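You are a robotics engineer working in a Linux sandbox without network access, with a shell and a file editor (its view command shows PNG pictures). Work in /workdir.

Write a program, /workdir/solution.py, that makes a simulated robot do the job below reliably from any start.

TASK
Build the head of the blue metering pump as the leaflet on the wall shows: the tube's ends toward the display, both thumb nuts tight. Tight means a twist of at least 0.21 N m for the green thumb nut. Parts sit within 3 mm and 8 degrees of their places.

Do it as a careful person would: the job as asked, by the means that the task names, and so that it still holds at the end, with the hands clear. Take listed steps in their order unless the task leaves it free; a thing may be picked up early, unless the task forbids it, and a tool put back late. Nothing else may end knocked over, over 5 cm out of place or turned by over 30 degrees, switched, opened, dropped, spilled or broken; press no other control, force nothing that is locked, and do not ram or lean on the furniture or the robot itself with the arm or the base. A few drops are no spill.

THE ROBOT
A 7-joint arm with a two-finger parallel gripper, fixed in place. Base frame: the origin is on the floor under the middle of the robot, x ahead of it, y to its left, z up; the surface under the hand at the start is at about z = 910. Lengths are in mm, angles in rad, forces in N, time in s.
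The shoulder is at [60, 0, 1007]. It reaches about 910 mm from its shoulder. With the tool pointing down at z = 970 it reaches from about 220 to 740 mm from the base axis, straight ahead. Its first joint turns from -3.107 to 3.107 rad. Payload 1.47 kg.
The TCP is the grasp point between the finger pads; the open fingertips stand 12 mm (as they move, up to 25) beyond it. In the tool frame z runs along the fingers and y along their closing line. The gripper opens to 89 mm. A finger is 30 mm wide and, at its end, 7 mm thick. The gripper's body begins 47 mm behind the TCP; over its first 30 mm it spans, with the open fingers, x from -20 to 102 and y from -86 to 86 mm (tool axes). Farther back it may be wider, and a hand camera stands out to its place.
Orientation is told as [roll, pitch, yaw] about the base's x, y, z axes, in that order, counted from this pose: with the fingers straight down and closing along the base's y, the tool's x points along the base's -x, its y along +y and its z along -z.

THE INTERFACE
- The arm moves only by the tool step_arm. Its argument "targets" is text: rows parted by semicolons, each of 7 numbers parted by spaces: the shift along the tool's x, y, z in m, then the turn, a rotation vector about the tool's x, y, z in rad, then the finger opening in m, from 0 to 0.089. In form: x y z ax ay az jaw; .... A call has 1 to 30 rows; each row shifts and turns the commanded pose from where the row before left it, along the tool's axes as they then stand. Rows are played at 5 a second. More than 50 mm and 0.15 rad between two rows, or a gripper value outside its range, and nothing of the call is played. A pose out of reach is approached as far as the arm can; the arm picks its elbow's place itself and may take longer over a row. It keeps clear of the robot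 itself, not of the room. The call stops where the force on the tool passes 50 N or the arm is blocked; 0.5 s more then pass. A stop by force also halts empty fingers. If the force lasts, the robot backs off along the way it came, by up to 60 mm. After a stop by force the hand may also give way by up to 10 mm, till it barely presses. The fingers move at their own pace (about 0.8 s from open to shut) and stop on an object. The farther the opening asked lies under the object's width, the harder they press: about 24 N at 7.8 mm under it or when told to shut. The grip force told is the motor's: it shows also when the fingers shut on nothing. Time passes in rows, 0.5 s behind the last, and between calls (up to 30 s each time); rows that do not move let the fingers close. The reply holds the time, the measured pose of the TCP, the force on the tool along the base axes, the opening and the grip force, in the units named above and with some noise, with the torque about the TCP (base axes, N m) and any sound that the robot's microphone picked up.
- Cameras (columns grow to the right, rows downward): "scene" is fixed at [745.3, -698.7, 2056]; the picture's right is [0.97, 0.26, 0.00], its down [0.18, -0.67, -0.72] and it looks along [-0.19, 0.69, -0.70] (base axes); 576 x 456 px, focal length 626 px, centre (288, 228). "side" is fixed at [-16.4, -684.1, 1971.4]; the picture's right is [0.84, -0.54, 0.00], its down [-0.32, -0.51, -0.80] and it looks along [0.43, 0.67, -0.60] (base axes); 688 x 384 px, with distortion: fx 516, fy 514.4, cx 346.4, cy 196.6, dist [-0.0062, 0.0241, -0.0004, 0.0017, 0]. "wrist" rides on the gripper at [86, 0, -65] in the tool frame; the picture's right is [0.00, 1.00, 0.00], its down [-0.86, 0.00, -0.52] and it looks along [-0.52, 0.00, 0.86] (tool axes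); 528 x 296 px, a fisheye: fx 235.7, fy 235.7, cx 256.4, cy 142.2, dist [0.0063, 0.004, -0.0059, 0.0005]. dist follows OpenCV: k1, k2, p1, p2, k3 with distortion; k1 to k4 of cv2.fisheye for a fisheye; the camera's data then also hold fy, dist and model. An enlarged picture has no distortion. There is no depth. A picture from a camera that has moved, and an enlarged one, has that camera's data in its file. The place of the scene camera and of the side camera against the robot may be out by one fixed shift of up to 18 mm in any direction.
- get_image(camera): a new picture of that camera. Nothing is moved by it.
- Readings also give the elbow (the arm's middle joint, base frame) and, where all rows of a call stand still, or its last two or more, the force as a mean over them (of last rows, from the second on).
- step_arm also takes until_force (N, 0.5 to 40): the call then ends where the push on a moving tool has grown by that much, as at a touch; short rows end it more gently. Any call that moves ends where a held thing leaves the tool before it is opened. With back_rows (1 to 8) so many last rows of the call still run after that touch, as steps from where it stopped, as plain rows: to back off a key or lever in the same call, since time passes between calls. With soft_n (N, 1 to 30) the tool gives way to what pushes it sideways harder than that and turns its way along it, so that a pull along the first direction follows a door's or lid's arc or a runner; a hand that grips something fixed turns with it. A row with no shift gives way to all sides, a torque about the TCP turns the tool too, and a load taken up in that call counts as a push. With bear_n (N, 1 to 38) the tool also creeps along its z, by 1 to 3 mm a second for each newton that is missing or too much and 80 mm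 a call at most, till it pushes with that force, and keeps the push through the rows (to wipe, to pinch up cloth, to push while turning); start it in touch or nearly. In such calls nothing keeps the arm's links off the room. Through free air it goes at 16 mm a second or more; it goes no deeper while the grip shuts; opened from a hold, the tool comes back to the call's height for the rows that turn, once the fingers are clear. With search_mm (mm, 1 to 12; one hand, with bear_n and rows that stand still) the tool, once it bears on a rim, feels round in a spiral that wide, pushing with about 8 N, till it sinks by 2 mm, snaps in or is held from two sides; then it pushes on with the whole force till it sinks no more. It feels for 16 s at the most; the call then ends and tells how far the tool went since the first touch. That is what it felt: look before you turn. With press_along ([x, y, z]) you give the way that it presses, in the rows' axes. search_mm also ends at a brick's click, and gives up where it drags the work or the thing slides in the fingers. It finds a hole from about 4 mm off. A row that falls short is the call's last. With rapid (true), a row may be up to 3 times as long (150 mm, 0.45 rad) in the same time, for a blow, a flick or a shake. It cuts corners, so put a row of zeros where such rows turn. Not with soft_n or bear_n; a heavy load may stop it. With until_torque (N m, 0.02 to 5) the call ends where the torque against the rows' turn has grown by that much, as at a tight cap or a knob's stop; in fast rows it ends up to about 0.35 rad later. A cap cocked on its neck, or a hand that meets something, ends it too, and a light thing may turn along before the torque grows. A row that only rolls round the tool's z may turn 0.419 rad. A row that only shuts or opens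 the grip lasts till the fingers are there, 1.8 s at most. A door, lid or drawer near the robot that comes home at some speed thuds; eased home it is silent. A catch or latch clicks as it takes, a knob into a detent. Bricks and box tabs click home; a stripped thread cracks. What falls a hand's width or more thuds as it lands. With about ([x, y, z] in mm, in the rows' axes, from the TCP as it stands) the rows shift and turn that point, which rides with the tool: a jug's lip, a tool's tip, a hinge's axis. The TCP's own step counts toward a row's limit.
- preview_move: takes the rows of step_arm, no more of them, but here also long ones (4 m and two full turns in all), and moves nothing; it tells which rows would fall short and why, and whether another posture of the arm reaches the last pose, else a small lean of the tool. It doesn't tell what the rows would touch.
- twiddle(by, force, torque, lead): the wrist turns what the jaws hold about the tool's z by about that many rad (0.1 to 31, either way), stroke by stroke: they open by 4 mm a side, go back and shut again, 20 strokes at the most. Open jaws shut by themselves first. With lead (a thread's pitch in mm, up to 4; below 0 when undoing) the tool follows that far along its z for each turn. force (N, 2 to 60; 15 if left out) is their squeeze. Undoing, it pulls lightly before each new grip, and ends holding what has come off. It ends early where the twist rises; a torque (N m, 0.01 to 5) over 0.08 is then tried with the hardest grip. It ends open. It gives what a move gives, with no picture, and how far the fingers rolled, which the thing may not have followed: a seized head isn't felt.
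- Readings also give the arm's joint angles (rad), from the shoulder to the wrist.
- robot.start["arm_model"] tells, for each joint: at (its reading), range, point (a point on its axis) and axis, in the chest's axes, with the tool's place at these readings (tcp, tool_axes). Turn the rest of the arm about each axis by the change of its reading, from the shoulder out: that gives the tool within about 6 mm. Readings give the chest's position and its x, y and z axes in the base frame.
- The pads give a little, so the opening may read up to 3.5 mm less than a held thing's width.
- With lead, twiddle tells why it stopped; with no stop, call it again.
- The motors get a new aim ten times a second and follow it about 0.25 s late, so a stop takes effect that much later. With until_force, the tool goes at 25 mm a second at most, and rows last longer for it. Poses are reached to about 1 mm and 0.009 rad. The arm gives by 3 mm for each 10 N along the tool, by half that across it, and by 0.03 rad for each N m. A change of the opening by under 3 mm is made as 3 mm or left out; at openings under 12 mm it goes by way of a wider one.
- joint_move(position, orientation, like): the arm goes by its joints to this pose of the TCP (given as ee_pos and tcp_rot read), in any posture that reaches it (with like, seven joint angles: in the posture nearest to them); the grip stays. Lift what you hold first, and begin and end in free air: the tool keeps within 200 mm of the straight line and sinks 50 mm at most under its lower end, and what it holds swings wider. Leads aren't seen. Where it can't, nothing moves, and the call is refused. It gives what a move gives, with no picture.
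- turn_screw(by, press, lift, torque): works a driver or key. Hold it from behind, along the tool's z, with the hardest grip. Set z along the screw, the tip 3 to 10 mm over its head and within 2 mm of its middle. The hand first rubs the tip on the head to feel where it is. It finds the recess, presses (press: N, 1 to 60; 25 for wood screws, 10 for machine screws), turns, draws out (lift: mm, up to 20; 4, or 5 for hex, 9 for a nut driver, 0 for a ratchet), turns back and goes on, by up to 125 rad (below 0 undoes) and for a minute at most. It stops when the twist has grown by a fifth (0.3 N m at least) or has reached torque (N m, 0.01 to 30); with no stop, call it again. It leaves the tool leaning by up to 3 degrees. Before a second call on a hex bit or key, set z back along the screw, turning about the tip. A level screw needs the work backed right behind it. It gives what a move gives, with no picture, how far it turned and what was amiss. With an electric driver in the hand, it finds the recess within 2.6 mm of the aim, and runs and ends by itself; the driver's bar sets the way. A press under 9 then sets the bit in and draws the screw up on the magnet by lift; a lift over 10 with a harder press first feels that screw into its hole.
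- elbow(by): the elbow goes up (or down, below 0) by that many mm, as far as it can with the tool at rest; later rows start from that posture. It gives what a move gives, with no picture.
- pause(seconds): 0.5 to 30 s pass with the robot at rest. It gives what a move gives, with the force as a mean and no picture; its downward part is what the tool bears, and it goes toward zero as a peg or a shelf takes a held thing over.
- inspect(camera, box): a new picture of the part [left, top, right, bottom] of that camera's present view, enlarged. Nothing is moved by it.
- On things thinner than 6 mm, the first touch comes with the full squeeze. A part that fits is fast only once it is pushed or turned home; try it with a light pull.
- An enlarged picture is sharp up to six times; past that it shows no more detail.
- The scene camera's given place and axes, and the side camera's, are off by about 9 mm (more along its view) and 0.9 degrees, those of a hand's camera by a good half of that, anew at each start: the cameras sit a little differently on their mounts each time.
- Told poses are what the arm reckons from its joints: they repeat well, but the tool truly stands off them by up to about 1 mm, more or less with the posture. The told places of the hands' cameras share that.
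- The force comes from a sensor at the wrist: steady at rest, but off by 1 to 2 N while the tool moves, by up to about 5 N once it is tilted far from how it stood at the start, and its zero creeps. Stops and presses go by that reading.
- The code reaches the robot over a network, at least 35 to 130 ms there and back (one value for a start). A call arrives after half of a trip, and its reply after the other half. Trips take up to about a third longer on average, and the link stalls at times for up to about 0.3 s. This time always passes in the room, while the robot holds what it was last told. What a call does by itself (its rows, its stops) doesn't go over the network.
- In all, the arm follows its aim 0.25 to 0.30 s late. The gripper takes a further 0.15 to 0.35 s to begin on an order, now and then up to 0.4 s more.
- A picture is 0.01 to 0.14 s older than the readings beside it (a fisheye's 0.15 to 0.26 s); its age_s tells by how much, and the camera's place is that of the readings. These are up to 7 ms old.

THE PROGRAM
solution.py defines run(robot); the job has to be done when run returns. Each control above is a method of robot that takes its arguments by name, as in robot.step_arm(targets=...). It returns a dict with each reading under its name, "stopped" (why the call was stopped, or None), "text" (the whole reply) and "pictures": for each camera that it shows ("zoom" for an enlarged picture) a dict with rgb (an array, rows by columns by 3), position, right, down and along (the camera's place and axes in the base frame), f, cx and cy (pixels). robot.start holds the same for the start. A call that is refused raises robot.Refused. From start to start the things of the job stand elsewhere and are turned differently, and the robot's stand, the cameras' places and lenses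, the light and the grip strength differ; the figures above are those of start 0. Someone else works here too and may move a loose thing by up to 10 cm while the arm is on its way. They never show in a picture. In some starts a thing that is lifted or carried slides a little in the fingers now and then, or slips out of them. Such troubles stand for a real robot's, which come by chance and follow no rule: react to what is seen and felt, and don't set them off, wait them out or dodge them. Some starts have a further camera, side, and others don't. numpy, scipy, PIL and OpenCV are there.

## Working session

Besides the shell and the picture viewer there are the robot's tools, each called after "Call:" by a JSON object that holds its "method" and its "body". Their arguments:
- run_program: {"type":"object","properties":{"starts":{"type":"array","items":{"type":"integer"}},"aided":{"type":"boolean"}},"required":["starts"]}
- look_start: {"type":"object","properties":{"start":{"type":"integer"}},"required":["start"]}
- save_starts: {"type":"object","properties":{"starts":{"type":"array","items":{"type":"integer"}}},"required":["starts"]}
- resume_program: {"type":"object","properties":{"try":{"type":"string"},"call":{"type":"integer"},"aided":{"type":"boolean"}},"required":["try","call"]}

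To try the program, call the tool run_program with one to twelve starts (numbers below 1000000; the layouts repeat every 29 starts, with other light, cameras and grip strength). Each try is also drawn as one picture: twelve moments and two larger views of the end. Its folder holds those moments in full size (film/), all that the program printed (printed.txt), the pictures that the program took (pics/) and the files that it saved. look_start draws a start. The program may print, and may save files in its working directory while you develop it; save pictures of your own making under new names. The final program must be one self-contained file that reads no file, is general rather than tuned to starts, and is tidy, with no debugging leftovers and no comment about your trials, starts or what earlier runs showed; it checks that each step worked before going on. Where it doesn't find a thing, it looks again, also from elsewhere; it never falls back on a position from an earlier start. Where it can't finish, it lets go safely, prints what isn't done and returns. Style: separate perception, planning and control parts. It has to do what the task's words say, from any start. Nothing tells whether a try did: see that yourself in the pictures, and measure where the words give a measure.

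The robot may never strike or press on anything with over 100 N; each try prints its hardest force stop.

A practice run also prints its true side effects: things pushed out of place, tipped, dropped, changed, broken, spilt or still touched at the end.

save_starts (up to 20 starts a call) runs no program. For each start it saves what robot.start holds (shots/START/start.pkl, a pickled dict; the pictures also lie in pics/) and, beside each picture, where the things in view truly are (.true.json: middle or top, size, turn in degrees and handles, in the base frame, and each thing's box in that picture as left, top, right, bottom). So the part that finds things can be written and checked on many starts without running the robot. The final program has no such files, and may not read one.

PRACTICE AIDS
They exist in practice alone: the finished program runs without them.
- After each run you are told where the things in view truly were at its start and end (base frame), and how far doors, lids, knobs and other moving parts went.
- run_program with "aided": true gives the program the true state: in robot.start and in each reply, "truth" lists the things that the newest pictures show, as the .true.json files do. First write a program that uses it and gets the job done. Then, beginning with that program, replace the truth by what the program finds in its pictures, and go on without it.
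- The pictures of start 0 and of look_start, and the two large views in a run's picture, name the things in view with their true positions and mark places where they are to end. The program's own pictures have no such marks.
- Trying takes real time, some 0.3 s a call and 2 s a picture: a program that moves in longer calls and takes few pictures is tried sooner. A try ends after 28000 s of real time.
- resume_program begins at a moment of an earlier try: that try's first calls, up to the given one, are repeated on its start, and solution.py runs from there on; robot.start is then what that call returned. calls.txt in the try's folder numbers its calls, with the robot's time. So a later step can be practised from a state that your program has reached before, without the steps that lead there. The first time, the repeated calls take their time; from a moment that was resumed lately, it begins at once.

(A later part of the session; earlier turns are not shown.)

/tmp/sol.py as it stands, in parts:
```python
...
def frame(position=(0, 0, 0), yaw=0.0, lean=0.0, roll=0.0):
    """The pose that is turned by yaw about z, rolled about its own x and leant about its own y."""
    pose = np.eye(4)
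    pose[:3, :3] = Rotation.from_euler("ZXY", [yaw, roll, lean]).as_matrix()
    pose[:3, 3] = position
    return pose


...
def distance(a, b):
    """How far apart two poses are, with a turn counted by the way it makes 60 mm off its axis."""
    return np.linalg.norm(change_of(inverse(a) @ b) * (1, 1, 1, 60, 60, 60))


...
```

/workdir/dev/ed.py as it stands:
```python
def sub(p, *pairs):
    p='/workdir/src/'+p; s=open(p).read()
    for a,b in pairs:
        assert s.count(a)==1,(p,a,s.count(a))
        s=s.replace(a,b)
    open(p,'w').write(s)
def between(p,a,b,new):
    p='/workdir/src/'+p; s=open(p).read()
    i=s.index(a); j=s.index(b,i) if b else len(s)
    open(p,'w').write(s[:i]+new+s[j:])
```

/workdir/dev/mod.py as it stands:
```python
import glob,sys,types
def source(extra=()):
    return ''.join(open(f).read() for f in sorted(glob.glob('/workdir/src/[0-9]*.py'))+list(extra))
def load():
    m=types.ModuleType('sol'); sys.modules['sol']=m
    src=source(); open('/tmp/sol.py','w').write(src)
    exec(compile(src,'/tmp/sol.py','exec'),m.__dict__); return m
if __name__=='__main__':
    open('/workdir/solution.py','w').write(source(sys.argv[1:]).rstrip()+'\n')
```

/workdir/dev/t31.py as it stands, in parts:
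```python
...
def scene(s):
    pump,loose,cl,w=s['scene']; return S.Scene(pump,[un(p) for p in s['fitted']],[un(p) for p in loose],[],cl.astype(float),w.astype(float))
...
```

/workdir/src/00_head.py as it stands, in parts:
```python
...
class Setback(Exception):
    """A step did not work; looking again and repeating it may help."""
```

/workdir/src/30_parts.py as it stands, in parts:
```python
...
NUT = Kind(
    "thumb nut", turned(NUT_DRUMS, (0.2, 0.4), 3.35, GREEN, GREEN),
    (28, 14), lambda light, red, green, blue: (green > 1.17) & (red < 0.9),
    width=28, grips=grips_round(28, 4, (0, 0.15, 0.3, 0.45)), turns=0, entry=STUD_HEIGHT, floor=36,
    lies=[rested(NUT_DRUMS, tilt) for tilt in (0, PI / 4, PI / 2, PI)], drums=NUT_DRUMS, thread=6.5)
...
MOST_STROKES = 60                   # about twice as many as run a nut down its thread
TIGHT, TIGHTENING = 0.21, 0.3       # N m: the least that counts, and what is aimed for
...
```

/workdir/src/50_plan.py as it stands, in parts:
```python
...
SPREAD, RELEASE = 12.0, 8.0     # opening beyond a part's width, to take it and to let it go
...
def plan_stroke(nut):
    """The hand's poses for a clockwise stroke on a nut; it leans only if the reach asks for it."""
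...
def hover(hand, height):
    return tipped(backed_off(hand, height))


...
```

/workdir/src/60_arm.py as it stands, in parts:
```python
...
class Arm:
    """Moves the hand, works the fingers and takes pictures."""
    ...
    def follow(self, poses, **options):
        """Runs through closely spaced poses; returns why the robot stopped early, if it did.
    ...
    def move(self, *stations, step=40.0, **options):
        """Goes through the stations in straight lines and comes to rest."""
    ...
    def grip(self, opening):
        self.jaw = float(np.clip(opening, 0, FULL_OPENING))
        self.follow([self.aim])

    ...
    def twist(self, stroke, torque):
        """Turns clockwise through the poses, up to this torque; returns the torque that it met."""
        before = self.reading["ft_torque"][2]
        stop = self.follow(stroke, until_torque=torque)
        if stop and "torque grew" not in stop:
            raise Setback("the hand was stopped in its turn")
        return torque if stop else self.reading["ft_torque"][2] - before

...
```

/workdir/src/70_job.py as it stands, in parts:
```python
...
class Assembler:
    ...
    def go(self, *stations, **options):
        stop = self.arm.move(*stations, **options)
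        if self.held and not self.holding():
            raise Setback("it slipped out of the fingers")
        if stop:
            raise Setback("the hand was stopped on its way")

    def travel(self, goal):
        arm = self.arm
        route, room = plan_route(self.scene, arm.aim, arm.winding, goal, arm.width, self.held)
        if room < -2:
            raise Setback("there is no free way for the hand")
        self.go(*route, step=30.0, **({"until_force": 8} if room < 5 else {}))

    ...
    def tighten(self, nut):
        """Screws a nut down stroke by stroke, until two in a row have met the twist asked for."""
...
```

```bash
cd /workdir/runs; for d in 054_*; do echo "== $d"; grep -h "twists\|PROBE" $d/log.txt | sed -E 's/(twists n=[0-9]+ lean=[-0-9.]+) .* ([-0-9.]+\/[0-9]+ [-0-9.]+\/[0-9]+ [-0-9.]+\/[0-9]+ at)/\1 ... \2/' | cut -c1-210; done; grep -h "twists" 054_*/log.txt | grep -o "[-0-9.]*/[0-9]*" | cut -d/ -f2 | sort -n | uniq -c
```

```text
== 054_start0
  twists n=28 lean=-0.0 ... 0.03/3 0.19/1 0.30/1 at 0.50
  twists n=2 lean=-0.0 0.23/1 0.30/3 at 0.07
  twists n=1 lean=-0.0 0.30/1 at 0.08
  PROBE g= 21.5 0.03:0.18 0.08:0.18 0.12:0.30 0.16:0.21 0.20:0.13 0.24:0.15 0.28:0.24 0.32:0.15 0.36:0.09 0.40:0.16 0.45:0.06 0.49:0.08 0.52:0.06 0.56:0.07 0.60:0.11
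  twists n=27 lean=-0.0 ... -0.01/3 0.02/3 0.30/1 at 1.25
  twists n=1 lean=-0.0 0.30/1 at 0.15
  PROBE g= 22.5 0.03:0.04 0.07:0.04 0.11:0.10 0.15:0.22 0.20:0.24 0.23:0.21 0.28:0.27 0.32:0.26 0.35:0.16 0.39:0.14 0.44:0.10 0.48:0.11 0.52:0.06 0.56:0.07 0.60:0.06
== 054_start1
  twists n=28 lean=-0.0 ... -0.01/2 0.07/1 0.25/0 at 1.39
  twists n=1 lean=-0.0 0.30/1 at 0.27
  PROBE g= 26.4 0.03:0.02 0.07:0.08 0.11:0.08 0.15:-0.01 0.19:0.06 0.23:0.13 0.27:0.22 0.31:0.29 0.36:0.25 0.39:0.31 0.43:0.19 0.47:0.14 0.52:0.09 0.55:0.19 0.59:0.10
  twists n=28 lean=-0.0 ... -0.01/0 0.21/1 0.30/1 at 0.54
  twists n=1 lean=-0.0 0.30/1 at 0.09
  PROBE g= 22.4 0.04:0.09 0.07:0.08 0.11:0.16 0.15:0.27 0.20:0.19 0.24:0.16 0.28:0.13 0.32:0.10 0.36:0.09 0.40:0.09 0.44:0.10 0.48:0.01 0.52:-0.03 0.56:0.04 0.60:0.06
== 054_start15
  twists n=28 lean=-0.0 ... 0.02/3 0.15/2 0.30/0 at 0.31
  twists n=1 lean=-0.0 0.30/1 at 0.35
  PROBE g= 26.6 0.04:0.23 0.08:0.25 0.12:0.18 0.16:0.15 0.20:0.13 0.25:0.09 0.29:0.05 0.32:0.06 0.36:0.15 0.40:0.21 0.44:0.32 0.48:0.27 0.52:0.27 0.57:0.17 0.61:0.20
  twists n=27 lean=-0.0 ... 0.01/3 0.02/5 0.26/3 at 1.39
  twists n=1 lean=-0.0 0.30/1 at 0.45
  PROBE g= 26.3 0.03:0.27 0.08:0.20 0.12:0.17 0.16:0.18 0.19:0.21 0.24:0.15 0.28:0.09 0.32:0.09 0.36:0.05 0.40:0.15 0.44:0.22 0.48:0.27 0.51:0.27 0.56:0.20 0.60:0.24
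== 054_start17
  twists n=28 lean=-0.0 ... 0.03/3 0.22/5 0.30/1 at 0.29
  twists n=1 lean=-0.0 0.30/1 at 0.31
  PROBE g= 24.0 0.03:0.22 0.08:0.27 0.12:0.18 0.16:0.13 0.20:0.15 0.24:0.08 0.28:0.13 0.32:0.23 0.35:0.20 0.39:0.24 0.44:0.25 0.48:0.24 0.52:0.35 0.56:0.21 0.60:0.31
  twists n=28 lean=-0.0 ... -0.02/2 0.19/2 0.30/1 at 0.51
  twists n=1 lean=-0.0 0.30/0 at 0.02
  PROBE g= 24.9 0.03:0.30 0.07:0.42 0.12:0.37 0.16:0.32 0.20:0.32 0.24:0.25 0.28:0.23 0.32:0.17 0.35:0.21 0.40:0.16 0.44:0.15 0.48:0.13 0.52:0.09 0.56:0.15 0.60:0.29
== 054_start18
  twists n=28 lean=-0.0 ... 0.02/3 0.22/1 0.30/0 at 0.18
  twists n=1 lean=-0.0 0.30/1 at 0.22
  PROBE g= 23.9 0.04:0.13 0.08:0.10 0.12:0.00 0.16:0.04 0.20:0.16 0.24:0.23 0.28:0.23 0.32:0.20 0.37:0.21 0.41:0.18 0.44:0.22 0.48:0.19 0.52:0.21 0.57:0.12 0.60:0.11
  twists n=28 lean=0.1 ... 0.02/3 0.23/2 0.30/1 at 0.21
  twists n=1 lean=0.1 0.30/0 at 0.24
  PROBE g= 23.5 0.04:0.12 0.08:0.04 0.12:0.06 0.16:0.04 0.20:0.11 0.24:0.20 0.28:0.28 0.32:0.23 0.36:0.23 0.40:0.17 0.44:0.18 0.48:0.16 0.52:0.19 0.56:0.15 0.60:0.15
== 054_start2
  twists n=28 lean=-0.0 ... 0.02/3 0.22/1 0.30/1 at 0.45
  twists n=1 lean=-0.0 0.30/1 at 0.50
  PROBE g= 25.1 0.02:0.27 0.07:0.26 0.12:0.23 0.16:0.27 0.20:0.24 0.24:0.19 0.28:0.18 0.32:0.09 0.36:0.14 0.39:0.08 0.44:0.09 0.48:0.16 0.51:0.23 0.56:0.35 0.59:0.30
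  twists n=28 lean=-0.0 ... 0.01/0 0.16/6 0.30/1 at 0.48
  twists n=1 lean=-0.0 0.30/1 at 0.02
  PROBE g= 24.9 0.03:0.22 0.07:0.29 0.12:0.30 0.16:0.29 0.20:0.26 0.25:0.22 0.28:0.20 0.32:0.18 0.37:0.17 0.40:0.15 0.44:0.10 0.48:0.02 0.52:0.08 0.56:0.15 0.60:0.18
== 054_start24
  twists n=28 lean=-0.0 ... -0.05/1 0.15/3 0.30/1 at 0.20
  twists n=1 lean=-0.0 0.30/1 at 0.24
  PROBE g= 28.2 0.03:0.15 0.08:0.09 0.12:0.04 0.16:0.03 0.20:0.09 0.24:0.24 0.27:0.29 0.32:0.27 0.36:0.37 0.40:0.41 0.44:0.42 0.48:0.36 0.52:0.29 0.56:0.29 0.60:0.25
  twists n=28 lean=0.2 ... -0.02/3 0.19/2 0.30/1 at 0.64
  twists n=1 lean=0.2 0.30/1 at 0.10
  PROBE g= 24.5 0.04:0.05 0.08:0.09 0.12:0.25 0.16:0.26 0.19:0.33 0.24:0.29 0.28:0.25 0.32:0.27 0.36:0.27 0.40:0.22 0.44:0.17 0.48:0.20 0.52:0.17 0.57:0.09 0.61:0.03
== 054_start28
  twists n=28 lean=-0.0 ... 0.03/2 0.17/2 0.30/1 at 0.60
  twists n=1 lean=-0.0 0.30/1 at 0.13
  PROBE g= 27.9 0.04:0.10 0.08:0.00 0.12:0.17 0.16:0.15 0.19:0.32 0.23:0.28 0.28:0.35 0.32:0.27 0.36:0.24 0.40:0.28 0.44:0.22 0.48:0.19 0.53:0.20 0.56:0.14 0.60:0.16
  twists n=28 lean=0.2 ... 0.03/2 0.19/2 0.30/1 at 0.46
  twists n=1 lean=0.2 0.30/1 at 0.02
  PROBE g= 27.5 0.03:0.33 0.07:0.35 0.12:0.33 0.16:0.31 0.20:0.23 0.24:0.20 0.28:0.19 0.32:0.18 0.36:0.19 0.40:0.13 0.44:0.12 0.48:0.03 0.52:0.12 0.56:0.16 0.60:0.21
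== 054_start3
  twists n=28 lean=-0.0 ... 0.01/4 0.03/2 0.30/1 at 0.22
  twists n=1 lean=-0.0 0.30/1 at 0.24
  PROBE g= 24.4 0.03:0.10 0.08:0.10 0.11:0.05 0.16:-0.01 0.20:0.05 0.24:0.14 0.28:0.28 0.31:0.23 0.36:0.22 0.40:0.18 0.44:0.21 0.48:0.16 0.52:0.18 0.56:0.09 0.60:0.01
  twists n=28 lean=-0.0 ... 0.01/5 0.16/3 0.30/1 at 0.63
  twists n=1 lean=-0.0 0.30/0 at 0.12
  PROBE g= 22.1 0.04:-0.01 0.08:0.01 0.12:0.11 0.15:0.12 0.20:0.19 0.24:0.24 0.28:0.14 0.33:0.20 0.36:0.14 0.40:0.09 0.45:0.10 0.48:0.10 0.52:0.08 0.57:0.04 0.60:-0.05
== 054_start4
  twists n=28 lean=-0.0 ... -0.03/0 0.14/2 0.30/1 at 0.59
  twists n=1 lean=-0.0 0.30/0 at 0.08
  PROBE g= 22.5 0.04:0.02 0.08:0.14 0.11:0.22 0.16:0.32 0.20:0.25 0.24:0.21 0.28:0.22 0.32:0.20 0.37:0.18 0.41:0.13 0.45:0.11 0.48:0.10 0.53:0.04 0.56:-0.04 0.60:0.08
  twists n=28 lean=-0.0 ... 0.02/2 0.21/4 0.30/1 at 0.37
  twists n=2 lean=-0.0 0.04/2 0.30/0 at 0.05
  twists n=1 lean=-0.0 0.30/1 at 0.49
  PROBE g= 25.9 0.04:0.22 0.08:0.25 0.12:0.24 0.16:0.12 0.21:0.14 0.24:0.15 0.29:0.07 0.33:0.08 0.37:0.05 0.41:0.07 0.44:0.14 0.48:0.22 0.53:0.27 0.56:0.25 0.60:0.16
== 054_start5
  twists n=29 lean=-0.0 ... 0.11/0 0.10/2 0.30/1 at 0.07
  twists n=1 lean=-0.0 0.30/1 at 0.03
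  PROBE g= 25.0 0.04:0.23 0.08:0.28 0.13:0.12 0.16:0.24 0.21:0.15 0.24:0.09 0.28:0.06 0.33:0.09 0.37:0.16 0.40:0.02 0.45:0.04 0.49:0.04 0.52:0.13 0.56:0.22 0.60:0.26
  twists n=28 lean=-0.0 ... 0.02/4 0.16/4 0.30/3 at 0.58
  twists n=1 lean=-0.0 0.30/1 at 0.10
  PROBE g= 22.9 0.04:0.02 0.08:0.09 0.12:0.19 0.16:0.21 0.20:0.23 0.24:0.21 0.28:0.22 0.32:0.21 0.36:0.16 0.41:0.06 0.44:0.08 0.49:0.12 0.52:0.06 0.57:-0.03 0.60:0.07
== 054_start6
  twists n=28 lean=-0.0 ... -0.01/0 0.16/2 0.30/1 at 0.22
  twists n=1 lean=-0.0 0.30/1 at 0.24
  PROBE g= 24.3 0.04:0.18 0.08:0.19 0.12:0.10 0.16:0.07 0.20:0.06 0.24:0.18 0.28:0.25 0.32:0.26 0.36:0.26 0.40:0.35 0.44:0.19 0.48:0.32 0.52:0.24 0.56:0.17 0.61:0.19
  twists n=28 lean=-0.0 ... 0.03/1 0.15/4 0.30/1 at 0.51
  twists n=1 lean=-0.0 0.30/0 at 0.05
  PROBE g= 22.8 0.04:0.24 0.08:0.27 0.12:0.32 0.17:0.29 0.20:0.22 0.25:0.17 0.29:0.25 0.33:0.24 0.37:0.22 0.41:0.14 0.45:0.10 0.49:0.05 0.53:0.06 0.56:0.07 0.61:0.17
     45 0
    168 1
     95 2
    236 3
    101 4
     44 5
      6 6
      4 7
```

```bash
cd /workdir/runs; grep -n "tighten\|twists n=2[0-9]" 054_start0/log.txt 054_start3/log.txt | cut -c1-120; grep -n "torque grew" 054_start0/log.txt | cut -c1-150; python3 - <<'EOF'
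import json,glob
f=sorted(glob.glob('/workdir/shots/*/pics/*.true.json'))[0]
d=json.load(open(f)); print(type(d), list(d)[:5] if isinstance(d,dict) else len(d))
L=d if isinstance(d,list) else d.get('things',d)
print([x for x in L if 'nut' in json.dumps(x)][:1])
EOF
```

```text
054_start0/log.txt:69:#176 t=290.7 tighten thumb nut at [515.5 167.9 1078.8 y-120 l0]
054_start0/log.txt:71:  twists n=28 lean=-0.0 0.01/1 -0.02/1 0.02/2 0.02/3 0.02/1 0.04/4 0.02/3 0.03/3 0.03/2 0.04/3 0.0
054_start0/log.txt:86:#342 t=620.8 tighten thumb nut at [511.4 274.2 1080.1 y165 l9]
054_start0/log.txt:88:  twists n=27 lean=-0.0 0.02/3 0.03/4 -0.01/3 0.03/4 0.03/4 0.03/5 0.06/5 0.03/5 0.03/5 0.03/5 0.0
054_start3/log.txt:75:#182 t=314.6 tighten thumb nut at [513.4 208.9 1078.7 y-105 l17]
054_start3/log.txt:77:  twists n=28 lean=-0.0 0.01/3 0.05/3 0.00/3 0.04/3 0.03/3 0.01/5 0.00/3 0.03/3 -0.02/4 0.00/3 0.0
054_start3/log.txt:93:#344 t=641.4 tighten thumb nut at [516.5 321.9 1078.3 y-151 l-0]
054_start3/log.txt:95:  twists n=28 lean=-0.0 0.03/4 0.01/3 0.02/5 0.03/5 0.05/4 0.02/3 0.03/5 0.01/3 0.00/5 0.02/5 0.02
70:  #289 t=543.6 step until_torque=0.3 STOP=stopped in row 6: the torque grew by the amount asked  [515.2, 167.2, 1048.1] w=27.3 F=[-0.7, -0.5, 0.5]
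72:  #297 t=559.5 step until_torque=0.3 STOP=stopped in row 3: the torque grew by the amount asked  [515.4, 167.8, 1048.7] w=27.3 F=[-1.3, -1.7, 1.3]
74:  #301 t=564.1 step until_torque=0.3 STOP=stopped in row 3: the torque grew by the amount asked  [515.3, 167.8, 1048.6] w=27.3 F=[-0.7, -0.4, 0.7]
87:  #451 t=874.5 step until_torque=0.3 STOP=stopped in row 12: the torque grew by the amount asked  [515.1, 273.2, 1047.8] w=27.5 F=[-0.1, -0.7, -0.1
89:  #455 t=881.4 step until_torque=0.3 STOP=stopped in row 3: the torque grew by the amount asked  [514.7, 274.7, 1048.5] w=27.3 F=[-1.1, 0.1, 0.3]
<class 'dict'> ['time_s', 'things']
[{'name': 'green thumb nut', 'centre': [368.0, 218.0, 918.0], 'size': [28.0, 28.0, 16.0], 'yaw': -67.0, 'tilt': 0, 'foot_top_z': [910.0, 926.0], 'box': [234, 263, 247, 275]}]
```

```bash
cd /workdir/dev; cat > tq.py <<'EOF'

def run(robot):
    arm=Arm(robot); arm.jaw=36; base=arm.pose
    def yaw():
        r=robot.get_image(camera='wrist'); t=r['truth']; t=t['things'] if isinstance(t,dict) else t
        n=min([x for x in t if 'nut' in x['name']],key=lambda x:np.hypot(*(np.array(x['centre'][:2])-base[:2,3])))
        return n['yaw'],n['centre'][2]
    at=lambda a: frame(base[:3,3],-a)@frame(-base[:3,3])@base
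    print('start',yaw())
    def stroke(a,**k):
        b=arm.reading['ft_torque'][2]
        arm.grip(18); s=arm.follow([at(x) for x in np.linspace(0,a,int(a/0.117)+2)[1:]]+[at(a)]*2,**k)
        T=arm.reading['ft_torque'][2]-b; g=arm.reading['grasp_force']
        arm.grip(36); arm.move(base)
        print(f"{a:.2f} T={T:.2f} {'S' if s else ''} {yaw()}",end=' | ')
    stroke(1.4)
    for k in range(9): stroke(0.3)
    print()
    for k in range(4): stroke(1.4,until_torque=0.3)
    print()
    for k in range(2): stroke(1.4)
    print()
    for tq in (0.3,0.4,0.5,0.7):
        r=robot.twiddle(by=6,lead=1.0,torque=tq); print(tq,r['stopped'][:110] if r['stopped'] else None,[l for l in r['text'].split('\n') if l.startswith(('fingers','heard'))],yaw())
EOF
python3 mod.py /workdir/dev/tq.py
```

```text
(no output)
```

Call:
{"method": "resume_program", "body": {"try": "runs/054_start0", "call": 279, "aided": true}}

```text
start 0: the program ran to its end; ended at 730 s after 90 calls; force stops 0; side effects: none; picture: runs/055_start0/film.png
truly, at the start (base frame, mm): yellow pump rotor middle [412.0, 350.0, 924.0], turned 43.0 degrees; pump roller middle [457.0, 104.0, 919.0], turned -21.0 degrees; pump roller middle [312.0, 78.0, 919.0], turned -62.0 degrees; pump roller middle [274.0, 333.0, 919.0], turned 169.0 degrees; pump roller middle [547.0, 19.0, 919.0], turned 140.0 degrees; red tube cassette middle [458.0, 492.0, 925.0], turned 81.0 degrees; clear pump cover middle [635.0, 305.0, 931.0], turned -92.0 degrees; green thumb nut middle [368.0, 218.0, 918.0], turned -67.0 degrees; green thumb nut middle [390.0, 138.0, 918.0], turned -67.0 degrees; dirty beaker middle [580.0, -90.0, 946.0], turned -30.0 degrees
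truly, at the end (base frame, mm): yellow pump rotor middle [515.0, 219.0, 992.0], turned 0.0 degrees; pump roller middle [537.0, 219.0, 997.0], turned -28.0 degrees; pump roller middle [493.0, 220.0, 997.0], turned -118.0 degrees; pump roller middle [515.0, 197.0, 997.0], turned 165.0 degrees; pump roller middle [515.0, 241.0, 997.0], turned 135.0 degrees; red tube cassette middle [516.0, 220.0, 993.0], turned -90.0 degrees; clear pump cover middle [515.0, 220.0, 1011.0], turned -90.0 degrees; green thumb nut middle [515.0, 167.0, 1022.0], turned -82.0 degrees; green thumb nut middle [390.0, 138.0, 918.0], turned -67.0 degrees; metering pump middle [515.0, 220.0, 971.0], turned -90.0 degrees; cover rest middle [635.0, 305.0, 919.0], turned -92.0 degrees; medium measuring cylinder middle [750.0, 180.0, 1010.0], turned -90.0 degrees; dirty beaker middle [580.0, -90.0, 946.0], turned -30.0 degrees; top wide drawer middle [472.0, 225.0, 752.0], slid to 0.0 (shut 0.0, open 420.0); kitchen scale tare button middle [714.0, 365.0, 929.0], slid to -0.0 (shut 0.0, open 2.0); reagent bottle cap middle [900.0, 160.0, 1040.0], turned -98.0 degrees
truly, parts that move: kitchen scale tare button slides from 0 (shut) to 2 (open) mm: -0 at the start, -0 to -0 on the way, -0 at the end; top wide drawer slides from 0 (shut) to 420 (open) mm: 0 at the start, 0 to 0 on the way, 0 at the end; middle wide drawer slides from 0 (shut) to 420 (open) mm: 0 at the start, 0 to 0 on the way, 0 at the end
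start (92.0, 1022.0)
1.40 T=0.02  (11.0, 1022.0) | 0.30 T=-0.02  (-6.0, 1022.0) | 0.30 T=0.02  (-23.0, 1022.0) | 0.30 T=0.01  (-40.0, 1022.0) | 0.30 T=0.02  (-57.0, 1022.0) | 0.30 T=0.05  (-63.0, 1022.0) | 0.30 T=0.12  (-68.0, 1022.0) | 0.30 T=0.16  (-70.0, 1022.0) | 0.30 T=0.04  (-74.0, 1022.0) | 0.30 T=0.13  (-74.0, 1022.0) | 
1.40 T=-0.04 S (-74.0, 1022.0) | 1.40 T=-0.11 S (-75.0, 1022.0) | 1.40 T=-0.02 S (-76.0, 1022.0) | 1.40 T=-0.06 S (-76.0, 1022.0) | 
1.40 T=0.18  (-76.0, 1022.0) | 1.40 T=0.09  (-77.0, 1022.0) | 
0.3 the twist at the wrist rose to the torque asked for ['fingers rolled: 0.017'] (-77.0, 1022.0)
0.4 it turns too hard, or the strokes slip, at about 0.38 N m ['fingers rolled: 3.543'] (-79.0, 1022.0)
0.5 None ['fingers rolled: 6.004'] (-81.0, 1022.0)
0.7 None ['fingers rolled: 6.004'] (-82.0, 1022.0)
```

```bash
cd /workdir/dev; cat > /tmp/p3.py <<'EOF'
from ed import *
between('70_job.py', "    def tighten(self, nut):", "def run(robot):", '''    def tighten(self, nut):
        """Screws a nut down stroke by stroke, until it has withstood the twist several times."""
        arm, stroke = self.arm, plan_stroke(self.scene.pump @ nut.pose)
        arm.grip(NUT.width + SPREAD)
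        self.travel(hover(stroke[0], 35))
        self.go(stroke[0], step=5.0, until_force=6)
        withstood = 0
        for _ in range(MOST_STROKES):
            arm.grip(NUT.width - 10)
            if abs(arm.width - NUT.width) > 3.5:
                arm.grip(NUT.width + SPREAD)
                raise Setback("the fingers did not close on it")
            withstood += arm.twist(stroke[1:], TIGHTENING) > 1.15 * TIGHT
            arm.grip(NUT.width + RELEASE)
            if withstood == 4:
                self.go(hover(arm.aim, 30))
                return
            reached = np.argmin([distance(arm.aim, pose) for pose in stroke])
            self.go(*stroke[reached::-1])
        raise Setback("it does not come tight")


''')
EOF
PYTHONPATH=. python3 /tmp/p3.py; cd ../runs; for x in "054_start2 cassette:" "054_start17 cover:" "054_start1 roller:" "054_start5 roller:" "054_start28 cover:"; do set -- $x; echo "=== $1"; grep -m1 -B11 -A9 "^$2" $1/log.txt | cut -c1-230; done
```

```text
=== 054_start2
  #140 t=253.0 step bear_n=6 search_mm=3 STOP=stopped in row 2: it sank and bears again, or is held from two sides  [283.7, 506.8, 1043.8] w=34.1 F=[0.0, 0.2, 0.8]
  #141 t=254.4 step soft_n=1.5 STOP=None  [283.7, 506.8, 1043.8] w=34.1 F=[-0.1, 0.1, 0.2]
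  #142 t=256.0 step until_force=5 STOP=stopped in row 5: the force on the tool changed by as much as was aske  [283.7, 506.8, 1043.8] w=34.1 F=[0.1, 0.2, 0.5]
  #143 t=261.9 step bear_n=6 search_mm=3 STOP=stopped in row 2: it sank and bears again, or is held from two sides  [284.6, 508.1, 1044.0] w=34.1 F=[0.4, -0.4, 0.0]
  #144 t=263.4 step soft_n=1.5 STOP=None  [284.6, 508.1, 1044.0] w=34.1 F=[0.5, -0.3, 0.0]
  #145 t=265.1 step until_force=5 STOP=stopped in row 5: the force on the tool changed by as much as was aske  [284.4, 507.9, 1044.0] w=34.1 F=[0.2, -0.3, 0.4]
  #146 t=269.4 step bear_n=6 search_mm=3 STOP=stopped in row 2: it sank and bears again, or is held from two sides  [284.0, 507.2, 1034.1] w=34.1 F=[-0.1, 0.7, -0.2]
  #147 t=270.9 step soft_n=1.5 STOP=None  [284.0, 507.3, 1033.7] w=34.1 F=[0.2, -0.1, -0.8]
  #148 t=272.6 step until_force=5 STOP=stopped in row 5: the force on the tool changed by as much as was aske  [284.0, 507.3, 1032.7] w=34.1 F=[0.2, 0.0, 0.3]
  #149 t=276.9 step bear_n=6 search_mm=3 STOP=stopped in row 2: it sank and bears again, or is held from two sides  [283.7, 506.9, 1024.7] w=34.1 F=[0.6, 0.3, -0.6]
  #150 t=278.3 step soft_n=1.5 STOP=None  [284.0, 507.1, 1025.0] w=34.1 F=[0.1, -0.1, -0.8]
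cassette: it does not go on
#150 t=278.3 let_go  at [284.0 507.1 1025.0 y135 l0]
#150 t=278.3 set_down  at [284.0 507.1 1025.0 y135 l0]
#155 t=298.7 survey  at [19.0 548.0 1210.5 y37 l-2]
  #190 calibrate: mount=[-5.75  2.09  0.74  0.14  0.12  0.35]
  #190 map_bench: pump [243.6 555.2 978.1 y45 l-0] cov[192.8 750.7 931.2 y-72 l0]; cas[66.5 674.3 925.2 y-143 l0]; thu[139.0 430.3 918.1 y0 l0]; thu[246.3 291.3 918.2 y-0 l-0]
#190 t=338.1 install cassette at [235.3 530.5 1124.1 y1 l-0]
  #190 plan_transfer: hand=[13.5 640.7 946.9 y-143 l0] roll=-0.00 wind=-1.00 slack=46 room=15.0 seat=[284.2 507.4 1014.9 y-45 l-0]
  #193 identify: cassette off=[-0.89 -0.94] at [ 65.59 673.32 925.12] tilt=0 agree=1.00
  #196 refine: cassette off=[ 0.18  0.   -0.29] agree=0.99
=== 054_start17
  #129 refine: cassette off=[-0.22 -0.15  0.13] agree=0.97
#130 t=224.4 insert cassette at [22.5 527.3 946.0 y-89 l0]
  #133 fit: plate change=[-0.12 -0.05  0.  ] -0.04 n=35 agree=1.00
  #134 find_in_hand: cassette change=[-0.23 -0.45 -0.19] [-0.06 -0.05  0.29] agree=0.93
  #141 refine: cassette off=[-0.16 -0.44 -0.29] agree=0.91
#141 t=246.1 install cover at [195.9 595.7 1086.6 y135 l-0]
  #141 plan_transfer: hand=[115.9 736.4 944.8 y-64 l26] roll=0.00 wind=0.53 slack=49 room=15.0 seat=[259.0 540.0 1025.1 y-45 l26]
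  #145 identify: cover off=[0.61 0.95] at [106.96 756.69 930.99] tilt=0 agree=0.95
  #148 refine: cover off=[-0.11 -0.19 -0.17] agree=0.87
#149 t=263.0 insert cover at [116.3 737.0 944.8 y-64 l26]
  #151 fit: plate change=[0. 0. 0.] 0.00 n=6 agree=0.00
cover: the pump is not where it was
#151 t=270.4 let_go  at [259.0 539.4 1063.6 y-45 l26]
#151 t=270.4 set_down  at [259.0 539.4 1063.6 y-45 l26]
#155 t=282.3 survey  at [110.7 662.3 1209.6 y-64 l26]
  #190 calibrate: mount=[ 8.6   4.38 11.05 -0.26  0.31  0.62]
  #190 map_bench: pump [243.8 554.9 978.0 y45 l-0] cov[106.1 755.7 931.1 y-64 l0]; thu[142.8 340.1 918.0 y-0 l-0]; thu[446.7 466.3 918.0 y0 l0]
#190 t=319.1 install cover at [235.7 530.9 1123.7 y0 l-0]
  #190 plan_transfer: hand=[114.2 739.1 946.1 y116 l-17] roll=-0.00 wind=-2.61 slack=17 room=15.0 seat=[256.8 541.8 1025.9 y135 l-17]
  #195 identify: cover off=[1.09 1.14] at [107.22 756.82 930.38] tilt=0 agree=0.99
  #198 refine: cover off=[ 0.08 -0.05 -0.19] agree=0.98
=== 054_start1
#61 t=96.7 insert roller at [356.4 315.5 943.6 y-75 l8]
  #63 fit: plate change=[-0.21 -0.49 -0.13] -0.13 n=98 agree=0.99
  #64 find_in_hand: roller change=[-0.44 -0.09 -0.07] [ 0.01 -0.15  0.01] agree=0.75
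  #71 refine: roller off=[ 0.65 -0.19  0.06] agree=0.88
#71 t=111.6 install roller at [368.3 460.7 1083.7 y-59 l9]
  #71 plan_transfer: hand=[253.4 541.9 942.4 y-45 l-0] roll=0.00 wind=1.13 slack=110 room=15.0 seat=[334.5 464.4 1020.7 y-60 l0]
  #74 identify: roller off=[ 0.01 -0.43] at [253.46 541.45 918.17] tilt=0 agree=0.96
  #77 refine: roller off=[ 0.    0.21 -0.12] agree=0.90
#78 t=123.7 insert roller at [253.6 541.7 942.5 y-45 l-0]
  #80 fit: plate change=[ 0.3   0.2  -0.19] -0.01 n=93 agree=1.00
  #81 find_in_hand: roller change=[ 0.28 -0.23  0.04] [-0.01 -0.02  0.  ] agree=0.29
roller: it is not seen in the fingers
#81 t=129.3 let_go  at [334.6 464.2 1052.8 y-59 l0]
#81 t=129.3 set_down  at [334.6 464.2 1052.8 y-59 l0]
#85 t=140.5 survey  at [238.0 499.1 1209.7 y-45 l-0]
  #120 calibrate: mount=[-2.15  2.76 -7.44  0.49  0.34 -0.1 ]
  #120 map_bench: pump [350.1 448.9 977.5 y45 l-0] cov[271.4 666.1 930.5 y-65 l0]; cas[239.7 334.9 924.6 y-130 l-0]; thu[401.6 560.0 917.4 y-0 l-0]; thu[469.6 195.9 917.4 y0 l-0]; rol[253.4 542.2 918.5 y0 l-0]; rol[502.4 267.6 918
#120 t=175.7 install roller at [336.1 427.4 1123.5 y-14 l0]
  #121 t=196.6 elbo  STOP=None  [336.0, 426.8, 1122.9] w=88.9 F=[0.1, 0.0, 0.1]
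  #121 plan_transfer: hand=[249.7 543.2 943.5 y165 l9] roll=-0.00 wind=-1.50 slack=113 room=15.0 seat=[336.3 461.1 1021.5 y-60 l9]
  #125 identify: roller off=[ 0.48 -0.8 ] at [253.84 541.42 918.51] tilt=0 agree=0.94
=== 054_start5
#80 t=133.4 insert roller at [392.8 354.7 942.8 y-30 l0]
  #82 fit: plate change=[-0.14  0.36 -0.  ] 0.00 n=97 agree=0.99
  #83 find_in_hand: roller change=[ 0.57 -0.6  -0.06] [ 0.   -0.15 -0.  ] agree=0.81
  #90 refine: roller off=[ 0.54  0.49 -0.07] agree=0.88
#90 t=149.9 install roller at [515.1 292.6 1083.1 y-90 l0]
  #90 plan_transfer: hand=[333.2 224.8 942.7 y-120 l-0] roll=-0.00 wind=0.36 slack=310 room=15.0 seat=[492.5 270.3 1020.9 y-120 l-0]
  #93 identify: roller off=[ 0.86 -0.16] at [334.08 224.68 918.53] tilt=0 agree=0.97
  #96 refine: roller off=[-0.03  0.   -0.17] agree=0.87
#97 t=162.6 insert roller at [334.0 224.8 943.4 y-120 l0]
  #99 fit: plate change=[ 0.29 -0.38  0.18] 0.04 n=95 agree=1.00
  #100 find_in_hand: roller change=[ 0.37 -0.13  0.04] [-0.01 -0.02 -0.  ] agree=0.09
roller: it is not seen in the fingers
#100 t=168.3 let_go  at [493.0 270.2 1053.4 y-120 l-0]
#100 t=168.3 set_down  at [493.0 270.2 1053.4 y-120 l-0]
#104 t=179.5 survey  at [334.0 223.8 1209.5 y-120 l0]
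  #105 t=180.6 elbo  STOP=None  [333.8, 224.3, 1209.3] w=30.8 F=[-0.2, 0.3, -0.1]
  #140 calibrate: mount=[-1.78 -0.93  6.27  0.24  0.34  0.32]
  #140 map_bench: pump [514.6 269.8 977.5 y0 l-0] cov[610.1 443.7 930.9 y84 l-0]; cas[468.6 467.8 924.6 y34 l-0]; thu[530.8 123.2 917.5 y0 l-0]; thu[367.5 123.1 917.5 y0 l-0]; rol[333.9 225.9 918.5 y-0 l0]; rol[416.1 53.4 918.5 y0
#140 t=217.2 install roller at [493.2 256.5 1124.1 y-41 l0]
  #140 plan_transfer: hand=[333.9 225.9 942.8 y-60 l0] roll=-0.00 wind=1.40 slack=308 room=15.0 seat=[492.6 269.9 1020.8 y-60 l-0]
  #143 identify: roller off=[ 0.06 -0.44] at [333.98 225.5  918.6 ] tilt=0 agree=0.99
=== 054_start28
  #185 t=316.4 step bear_n=6 search_mm=3 STOP=stopped in row 2: it sank and bears again, or is held from two sides  [394.1, 537.8, 1014.5] w=34.0 F=[0.9, -0.8, -0.1]
  #186 t=317.8 step soft_n=1.5 STOP=None  [394.1, 537.8, 1014.5] w=34.0 F=[0.0, -0.3, -0.2]
  #190 refine: cassette off=[-0.63 -0.73 -0.51] agree=0.91
#190 t=321.8 install cover at [394.0 538.2 1087.8 y-45 l17]
  #191 t=323.3 elbo  STOP=None  [393.9, 538.2, 1087.7] w=41.6 F=[0.2, 0.1, -0.4]
  #191 plan_transfer: hand=[313.6 782.0 950.1 y-82 l37] roll=-0.00 wind=0.46 slack=7 room=2.2 LANDING=[479.6 421.5 938.5 y173 l37]
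  LOW ELBOW 193 [175.9, 252.0, 1116.0]
  #194 identify: cover off=[ 0.43 -0.33] at [314.16 781.16 931.35] tilt=0 agree=0.97
  #197 refine: cover off=[-0.28 -0.11 -0.71] agree=0.99
#198 t=344.6 set_down  at [315.0 782.1 956.5 y-82 l38]
  #199 t=346.6 step  STOP=stopped in row 3: the held thing left the tool  [319.7, 773.5, 997.4] w=45.6 F=[-0.1, -0.1, -0.8]
cover: it slipped out of the fingers
#199 t=346.6 let_go  at [319.7 773.5 997.4 y-86 l37]
#200 t=348.8 survey  at [307.4 737.0 1210.2 y-89 l46]
  #235 calibrate: mount=[-4.12  0.56  2.18 -0.07 -0.03 -0.22]
  #235 map_bench: pump [349.2 591.4 978.7 y45 l-0] cov[299.4 784.0 931.9 y-64 l0]; thu[318.7 466.1 918.7 y0 l-0]; thu[335.2 301.9 918.7 y0 l0]
#235 t=384.5 install cover at [324.7 542.3 1125.1 y-7 l0]
  #235 plan_transfer: hand=[311.6 752.6 945.2 y-64 l26] roll=0.20 wind=0.77 slack=11 room=6.8 seat=[371.1 565.8 1024.9 y-45 l26]
  #238 identify: cover off=[-0.6   0.08] at [298.78 784.06 931.14] tilt=0 agree=0.99
  LOW ELBOW 240 [192.9, 237.1, 1127.9]
  #241 refine: cover off=[ 0.22 -0.29 -0.47] agree=1.00
```

```bash
cd /workdir/runs; sed -n '/install cassette/,/does not go on/p' 054_start2/log.txt | cut -c1-200 | head -24; ls 054_start28/pics | sed -n 1,400p | grep -n "^19[0-9]\|^20[0-3]" | tr '\n' ' '; python3 - <<'EOF'
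import json,glob
for f in sorted(glob.glob('/workdir/shots/0/pics/*scene.true.json')):
    d=json.load(open(f)); print([x for x in d['things'] if 'cover' in x['name']])
EOF
cat ../dev/rec.py | head -40; cat ../src/42_outline.py
```

```text
#123 t=205.4 install cassette at [256.2 543.0 1084.3 y135 l9]
  #123 plan_transfer: hand=[11.8 638.4 946.6 y36 l0] roll=0.00 wind=2.13 slack=48 room=15.0 seat=[284.1 507.5 1015.3 y135 l-0]
  #127 identify: cassette off=[0.27 0.52] at [ 65.38 671.89 925.04] tilt=0 agree=0.87
  #130 refine: cassette off=[-0.03 -0.19 -0.24] agree=0.80
#131 t=224.1 insert cassette at [11.9 638.7 945.8 y37 l-0]
  #134 fit: plate change=[ 0.3  -0.16  0.14] 0.05 n=55 agree=1.00
  #135 find_in_hand: cassette change=[ 0.47 -0.07 -0.12] [-0.    0.06 -0.03] agree=0.63
  #139 t=246.6 step until_force=5 STOP=stopped in row 15: the force on the tool changed by as much as was ask  [284.6, 507.3, 1047.5] w=34.1 F=[-0.6, 0.4, -0.8]
  #140 t=253.0 step bear_n=6 search_mm=3 STOP=stopped in row 2: it sank and bears again, or is held from two sides  [283.7, 506.8, 1043.8] w=34.1 F=[0.0, 0.2, 0.8]
  #141 t=254.4 step soft_n=1.5 STOP=None  [283.7, 506.8, 1043.8] w=34.1 F=[-0.1, 0.1, 0.2]
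  #142 t=256.0 step until_force=5 STOP=stopped in row 5: the force on the tool changed by as much as was aske  [283.7, 506.8, 1043.8] w=34.1 F=[0.1, 0.2, 0.5]
  #143 t=261.9 step bear_n=6 search_mm=3 STOP=stopped in row 2: it sank and bears again, or is held from two sides  [284.6, 508.1, 1044.0] w=34.1 F=[0.4, -0.4, 0.0]
  #144 t=263.4 step soft_n=1.5 STOP=None  [284.6, 508.1, 1044.0] w=34.1 F=[0.5, -0.3, 0.0]
  #145 t=265.1 step until_force=5 STOP=stopped in row 5: the force on the tool changed by as much as was aske  [284.4, 507.9, 1044.0] w=34.1 F=[0.2, -0.3, 0.4]
  #146 t=269.4 step bear_n=6 search_mm=3 STOP=stopped in row 2: it sank and bears again, or is held from two sides  [284.0, 507.2, 1034.1] w=34.1 F=[-0.1, 0.7, -0.2]
  #147 t=270.9 step soft_n=1.5 STOP=None  [284.0, 507.3, 1033.7] w=34.1 F=[0.2, -0.1, -0.8]
  #148 t=272.6 step until_force=5 STOP=stopped in row 5: the force on the tool changed by as much as was aske  [284.0, 507.3, 1032.7] w=34.1 F=[0.2, 0.0, 0.3]
  #149 t=276.9 step bear_n=6 search_mm=3 STOP=stopped in row 2: it sank and bears again, or is held from two sides  [283.7, 506.9, 1024.7] w=34.1 F=[0.6, 0.3, -0.6]
  #150 t=278.3 step soft_n=1.5 STOP=None  [284.0, 507.1, 1025.0] w=34.1 F=[0.1, -0.1, -0.8]
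cassette: it does not go on
#190 t=338.1 install cassette at [235.3 530.5 1124.1 y1 l-0]
  #190 plan_transfer: hand=[13.5 640.7 946.9 y-143 l0] roll=-0.00 wind=-1.00 slack=46 room=15.0 seat=[284.2 507.4 1014.9 y-45 l-0]
  #193 identify: cassette off=[-0.89 -0.94] at [ 65.59 673.32 925.12] tilt=0 agree=1.00
  #196 refine: cassette off=[ 0.18  0.   -0.29] agree=0.99
143:190_wrist.json 144:190_wrist.png 145:191_zoom.json 146:191_zoom.png 147:193_zoom.json 148:193_zoom.png 149:195_zoom.json 150:195_zoom.png 151:198_zoom.json 152:198_zoom.png 153:202_zoom.json 154:202_zoom.png [{'name': 'clear pump cover', 'centre': [635.0, 305.0, 931.0], 'size': [128.0, 56.0, 6.0], 'yaw': -92.0, 'tilt': 0, 'foot_top_z': [928.0, 934.0], 'box': [340, 241, 375, 286]}]
import mod,pickle,numpy as np,cv2,glob,sys,time
from tile import tile
S=mod.load(); K={k.name:k for k in S.KINDS}
np.set_printoptions(precision=2,suppress=True,linewidth=200)
def view(d):
    v=S.View.__new__(S.View); v.__dict__.update(d); v.rgb=cv2.imdecode(d['rgb'],1).astype(np.float32); return v
def un(x): return S.Part(K[x[1]],x[2]) if isinstance(x,tuple) and len(x)==3 and isinstance(x[0],str) else x
def recs(run): return pickle.load(open(f'/workdir/runs/{run}/recs.pkl','rb'))
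def draw(v,parts,crop=None,size=320):
    im=np.clip(v.rgb[...,::-1]*1.2,0,255).astype(np.uint8).copy(); px=v.project(parts[0].outline(v.eye)[:,:3])
    c=(px.max(0)+px.min(0))/2; h=crop or max((px.max(0)-px.min(0)).max()*0.7,30); s=size/2/h
    im=cv2.warpAffine(im,np.array([[s,0,size/2-s*c[0]],[0,s,size/2-s*c[1]]]),(size,size),flags=cv2.INTER_CUBIC)
    for p,col in zip(parts,[(255,0,255),(0,255,255),(255,255,0)]):
        for q in (v.project(p.outline(v.eye)[:,:3])-c)*s+size/2: cv2.circle(im,(int(q[0]*16),int(q[1]*16)),16,col,-1,cv2.LINE_AA,4)
    return im
_view=view
def view(d):
    v=_view(d)
    if not hasattr(v,'blinds'): v.blinds=[(v.hand,[*S.finger_boxes(v.opening), np.array([(-42, -52, 42), (38, 52, 150)])])]
    return v
def P(T): return f"[{T[0,3]:.1f} {T[1,3]:.1f} {T[2,3]:.1f} y{np.degrees(S.yaw_of(T)):.0f} l{np.degrees(S.slant_of(T)[0]):.0f}]"
def contrast(slopes, tones):
    """Colour slopes weighed by their tones; where either tone will do, their plain size."""
    return np.where(tones.any(axis=-1), (slopes * tones).sum(axis=-1),
                    np.sqrt((slopes ** 2).mean(axis=-1)))


def match(view, outlines, radius):
    """Which of the outlines agrees best with the picture, and under what level shift."""
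    points = outlines[0][:, :3]
    extent = np.linalg.norm(points - points.mean(axis=0), axis=1).max()
    grid = Grid((*points.mean(axis=0)[:2], np.median(points[:, 2])), radius + 2.5 * extent,
                max(extent / 45, 0.45))
    image, seen = view.from_above(grid)
    slopes = np.stack([ndimage.gaussian_filter(image, (1.1, 1.1, 0), order=(*order, 0))
                       for order in ((0, 1), (1, 0))], axis=2) * seen[..., None, None]
    tones = np.unique(np.vstack(outlines)[:, 6:], axis=0)
    fields = np.stack([slopes @ (tone if tone.any() else LIGHT) for tone in tones])
    fields /= np.linalg.norm(fields, axis=-1, keepdims=True) + 1.5
    span = int(radius / grid.pitch)
    windows = np.lib.stride_tricks.sliding_window_view(
        fields.astype(np.float32), (2 * span + 1, 2 * span + 1), axis=(1, 2))
    best = (-np.inf, None, None)
    for index, outline in enumerate(outlines):
        level = view.onto_level(outline[:, :3], grid.middle[2])
        along = view.onto_level(outline[:, :3] + 0.1 * outline[:, 3:6], grid.middle[2]) - level
        left = along[:, [1, 0]] * [-1, 1] / (np.linalg.norm(along, axis=1, keepdims=True) + 1e-9)
        cells = np.clip(grid.cells(level) - span, 0, grid.size - 2 * span - 1)
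        tone_of = np.abs(outline[:, None, 6:] - tones).sum(axis=2).argmin(axis=1)
        agreement = np.einsum("nkij,nk->nij", windows[tone_of, cells[:, 1], cells[:, 0]],
                              left.astype(np.float32))
        either = ~outline[:, 6:].any(axis=1)
        agreement[either] = np.abs(agreement[either])
        score = agreement.mean(axis=0)
        row, column = np.unravel_index(score.argmax(), score.shape)
        if score[row, column] > best[0]:
            shift = frame(grid.pitch * np.array([column - span, row - span, 0]))
            best = (score[row, column], index, shift)
    return best[1:]


class Edges:
    """The picture's edges that lie within a reach (mm) of an outline at a trial pose."""

    def __init__(self, view, outline, pose, reach):
        outline = outline[view.sees(apply(pose, outline[:, :3]))]
        self.view, self.points = view, outline[:, :3]
        self.scale = view.focal / np.linalg.norm(pose[:3, 3] - view.eye)
        expected = view.project(apply(pose, self.points))
        along = view.project(apply(pose, self.points + 0.1 * outline[:, 3:6])) - expected
        along /= np.linalg.norm(along, axis=1, keepdims=True)
        self.normals = along[:, ::-1] * [1, -1]
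        count = int(2 * max(reach * self.scale, 2.0)) + 4
        offsets = np.arange(-count, count + 1) / 2
        pixels = expected[:, None] + offsets[:, None] * self.normals[:, None]
        profiles = sum(view.sample(pixels + side * along[:, None]) for side in (-1, 0, 1)) / 3
        slopes = 2 * ndimage.gaussian_filter1d(profiles, 1.8, axis=1, order=1)[:, 3:-3]
        strength = contrast(slopes, outline[:, None, 6:])
        peak = np.clip(strength.argmax(axis=1), 1, strength.shape[1] - 2)
        a, b, c = (strength[np.arange(len(peak)), peak + k] for k in (-1, 0, 1))
        offset = offsets[peak + 3] + 0.25 * (a - c) / np.minimum(a - 2 * b + c, -1e-6)
        self.found = (b > 1.0) & (b >= a) & (b >= c)
        self.pixels = expected + np.where(self.found, offset, 0)[:, None] * self.normals

    def errors(self, pose, mount=None):
        """How far (mm) the outline at this pose lies off the edges."""
        camera = self.view.pose if mount is None else self.view.told @ mount
        pixels = self.view.pixels(apply(inverse(camera) @ pose, self.points))
        return (((pixels - self.pixels) * self.normals).sum(axis=1) / self.scale)[self.found]

    def agreement(self, pose):
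        """The share of the visible outline that has an edge right on it."""
        return (np.abs(self.errors(pose)) < max(0.35, 1.2 / self.scale)).sum() / len(self.points)


def adjust(errors, change, doubt, spread):
    """Robust least squares: the change that removes the errors, held back by its prior doubt."""
    doubt = np.asarray(doubt, float)
    for _ in range(4):
        now = errors(change)
        slopes = np.column_stack([(errors(change + step) - now) / 1e-3
                                  for step in np.diag(1e-3 * doubt)])
        weighted = slopes.T / (1 + (now / spread) ** 2) ** 2 / (2 * spread) ** 2
        change = change - doubt * np.linalg.solve(weighted @ slopes + np.eye(len(doubt)),
                                                  weighted @ now + change / doubt)
    return change


def fit(views, outline, guess, doubt, reaches=(2.5, 1.2, 0.6)):
    """Refines a pose, doubted by so much along and about its own axes; also gives the agreement."""
    change = np.zeros(6)
    for reach in (*reaches, None):
        pose = guess @ nudge(change)
        edges = [Edges(view, outline, pose, reach or 1.2) for view in views
                 if view.sees(apply(pose, outline[:, :3])).mean() > 0.15]
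        if not edges:
            return guess, 0.0
        if reach is None:
            return pose, np.mean([each.agreement(pose) for each in edges])
        change = adjust(lambda c: np.concatenate([each.errors(guess @ nudge(c)) for each in edges]),
                        change, doubt, reach / 3)


def refine(views, part, doubt, axes=None, reaches=(2.5, 1.2, 0.6)):
    """Fits a part whose pose is doubted in the given axes (else level ones through its middle)."""
    axes = frame(part.middle) if axes is None else axes
    outline = placed(part.outline(views[0].eye), inverse(axes))
    pose, agreement = fit(views, outline, axes, doubt, reaches)
    return part.moved(pose @ inverse(axes)), agreement


def refine_freely(views, part):
    """Fits a part that may rest on other things, at any height and slant."""
    return refine(views, replace(part, askew=True), (6, 6, 12, 0.2, 0.2, 0.06),
                  reaches=(8, 5, 3, 2, 1))


def level_doubt(part, shift, turn):
    """The doubt in the pose of a part that rests on a known level."""
    return shift, shift, 0.4, 1e-3, 1e-3, turn if part.turns else 1e-3


def locate(view, part, radius):
    """Finds a part that may have been turned, and shifted by up to the radius, where it lies."""
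    step = max(1.3 / part.kind.radius, 0.05)
    yaws = np.arange(-PI / part.turns, PI / part.turns, step) if part.turns else [0.0]
    trials = [part.moved(frame(part.middle, yaw) @ frame(-part.middle)) for yaw in yaws]
    index, shift = match(view, [trial.outline(view.eye) for trial in trials], radius)
    return refine([view], trials[index].moved(shift), level_doubt(part, 2, step))


def find_in_hand(view, held):
    """Finds a part (hand frame) where it sits in the fingers; it may have sagged or slid down."""
    part = held.moved(view.hand)
    found, agreement = refine([view], part, (1.5, 1, 0.4, 0.004, 0.01, 0.01), view.hand)
    if agreement < 0.8:
        pads = view.hand @ frame((0, 0, -18))
        trials = [part.moved(raised(pads, -slide) @ frame(lean=tilt) @ inverse(pads))
                  for tilt, slide in product(np.arange(-0.3, 0.31, 0.025), range(0, 13, 2))]
        index, _ = match(view, [trial.outline(view.eye) for trial in trials], 1.5)
        slid, better = refine([view], trials[index], (1e-3, 1, 3, 0.004, 0.05, 0.01), pads)
        if better > agreement + 0.12:
            found, agreement = slid, better
    return found.moved(inverse(view.hand)), agreement
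```

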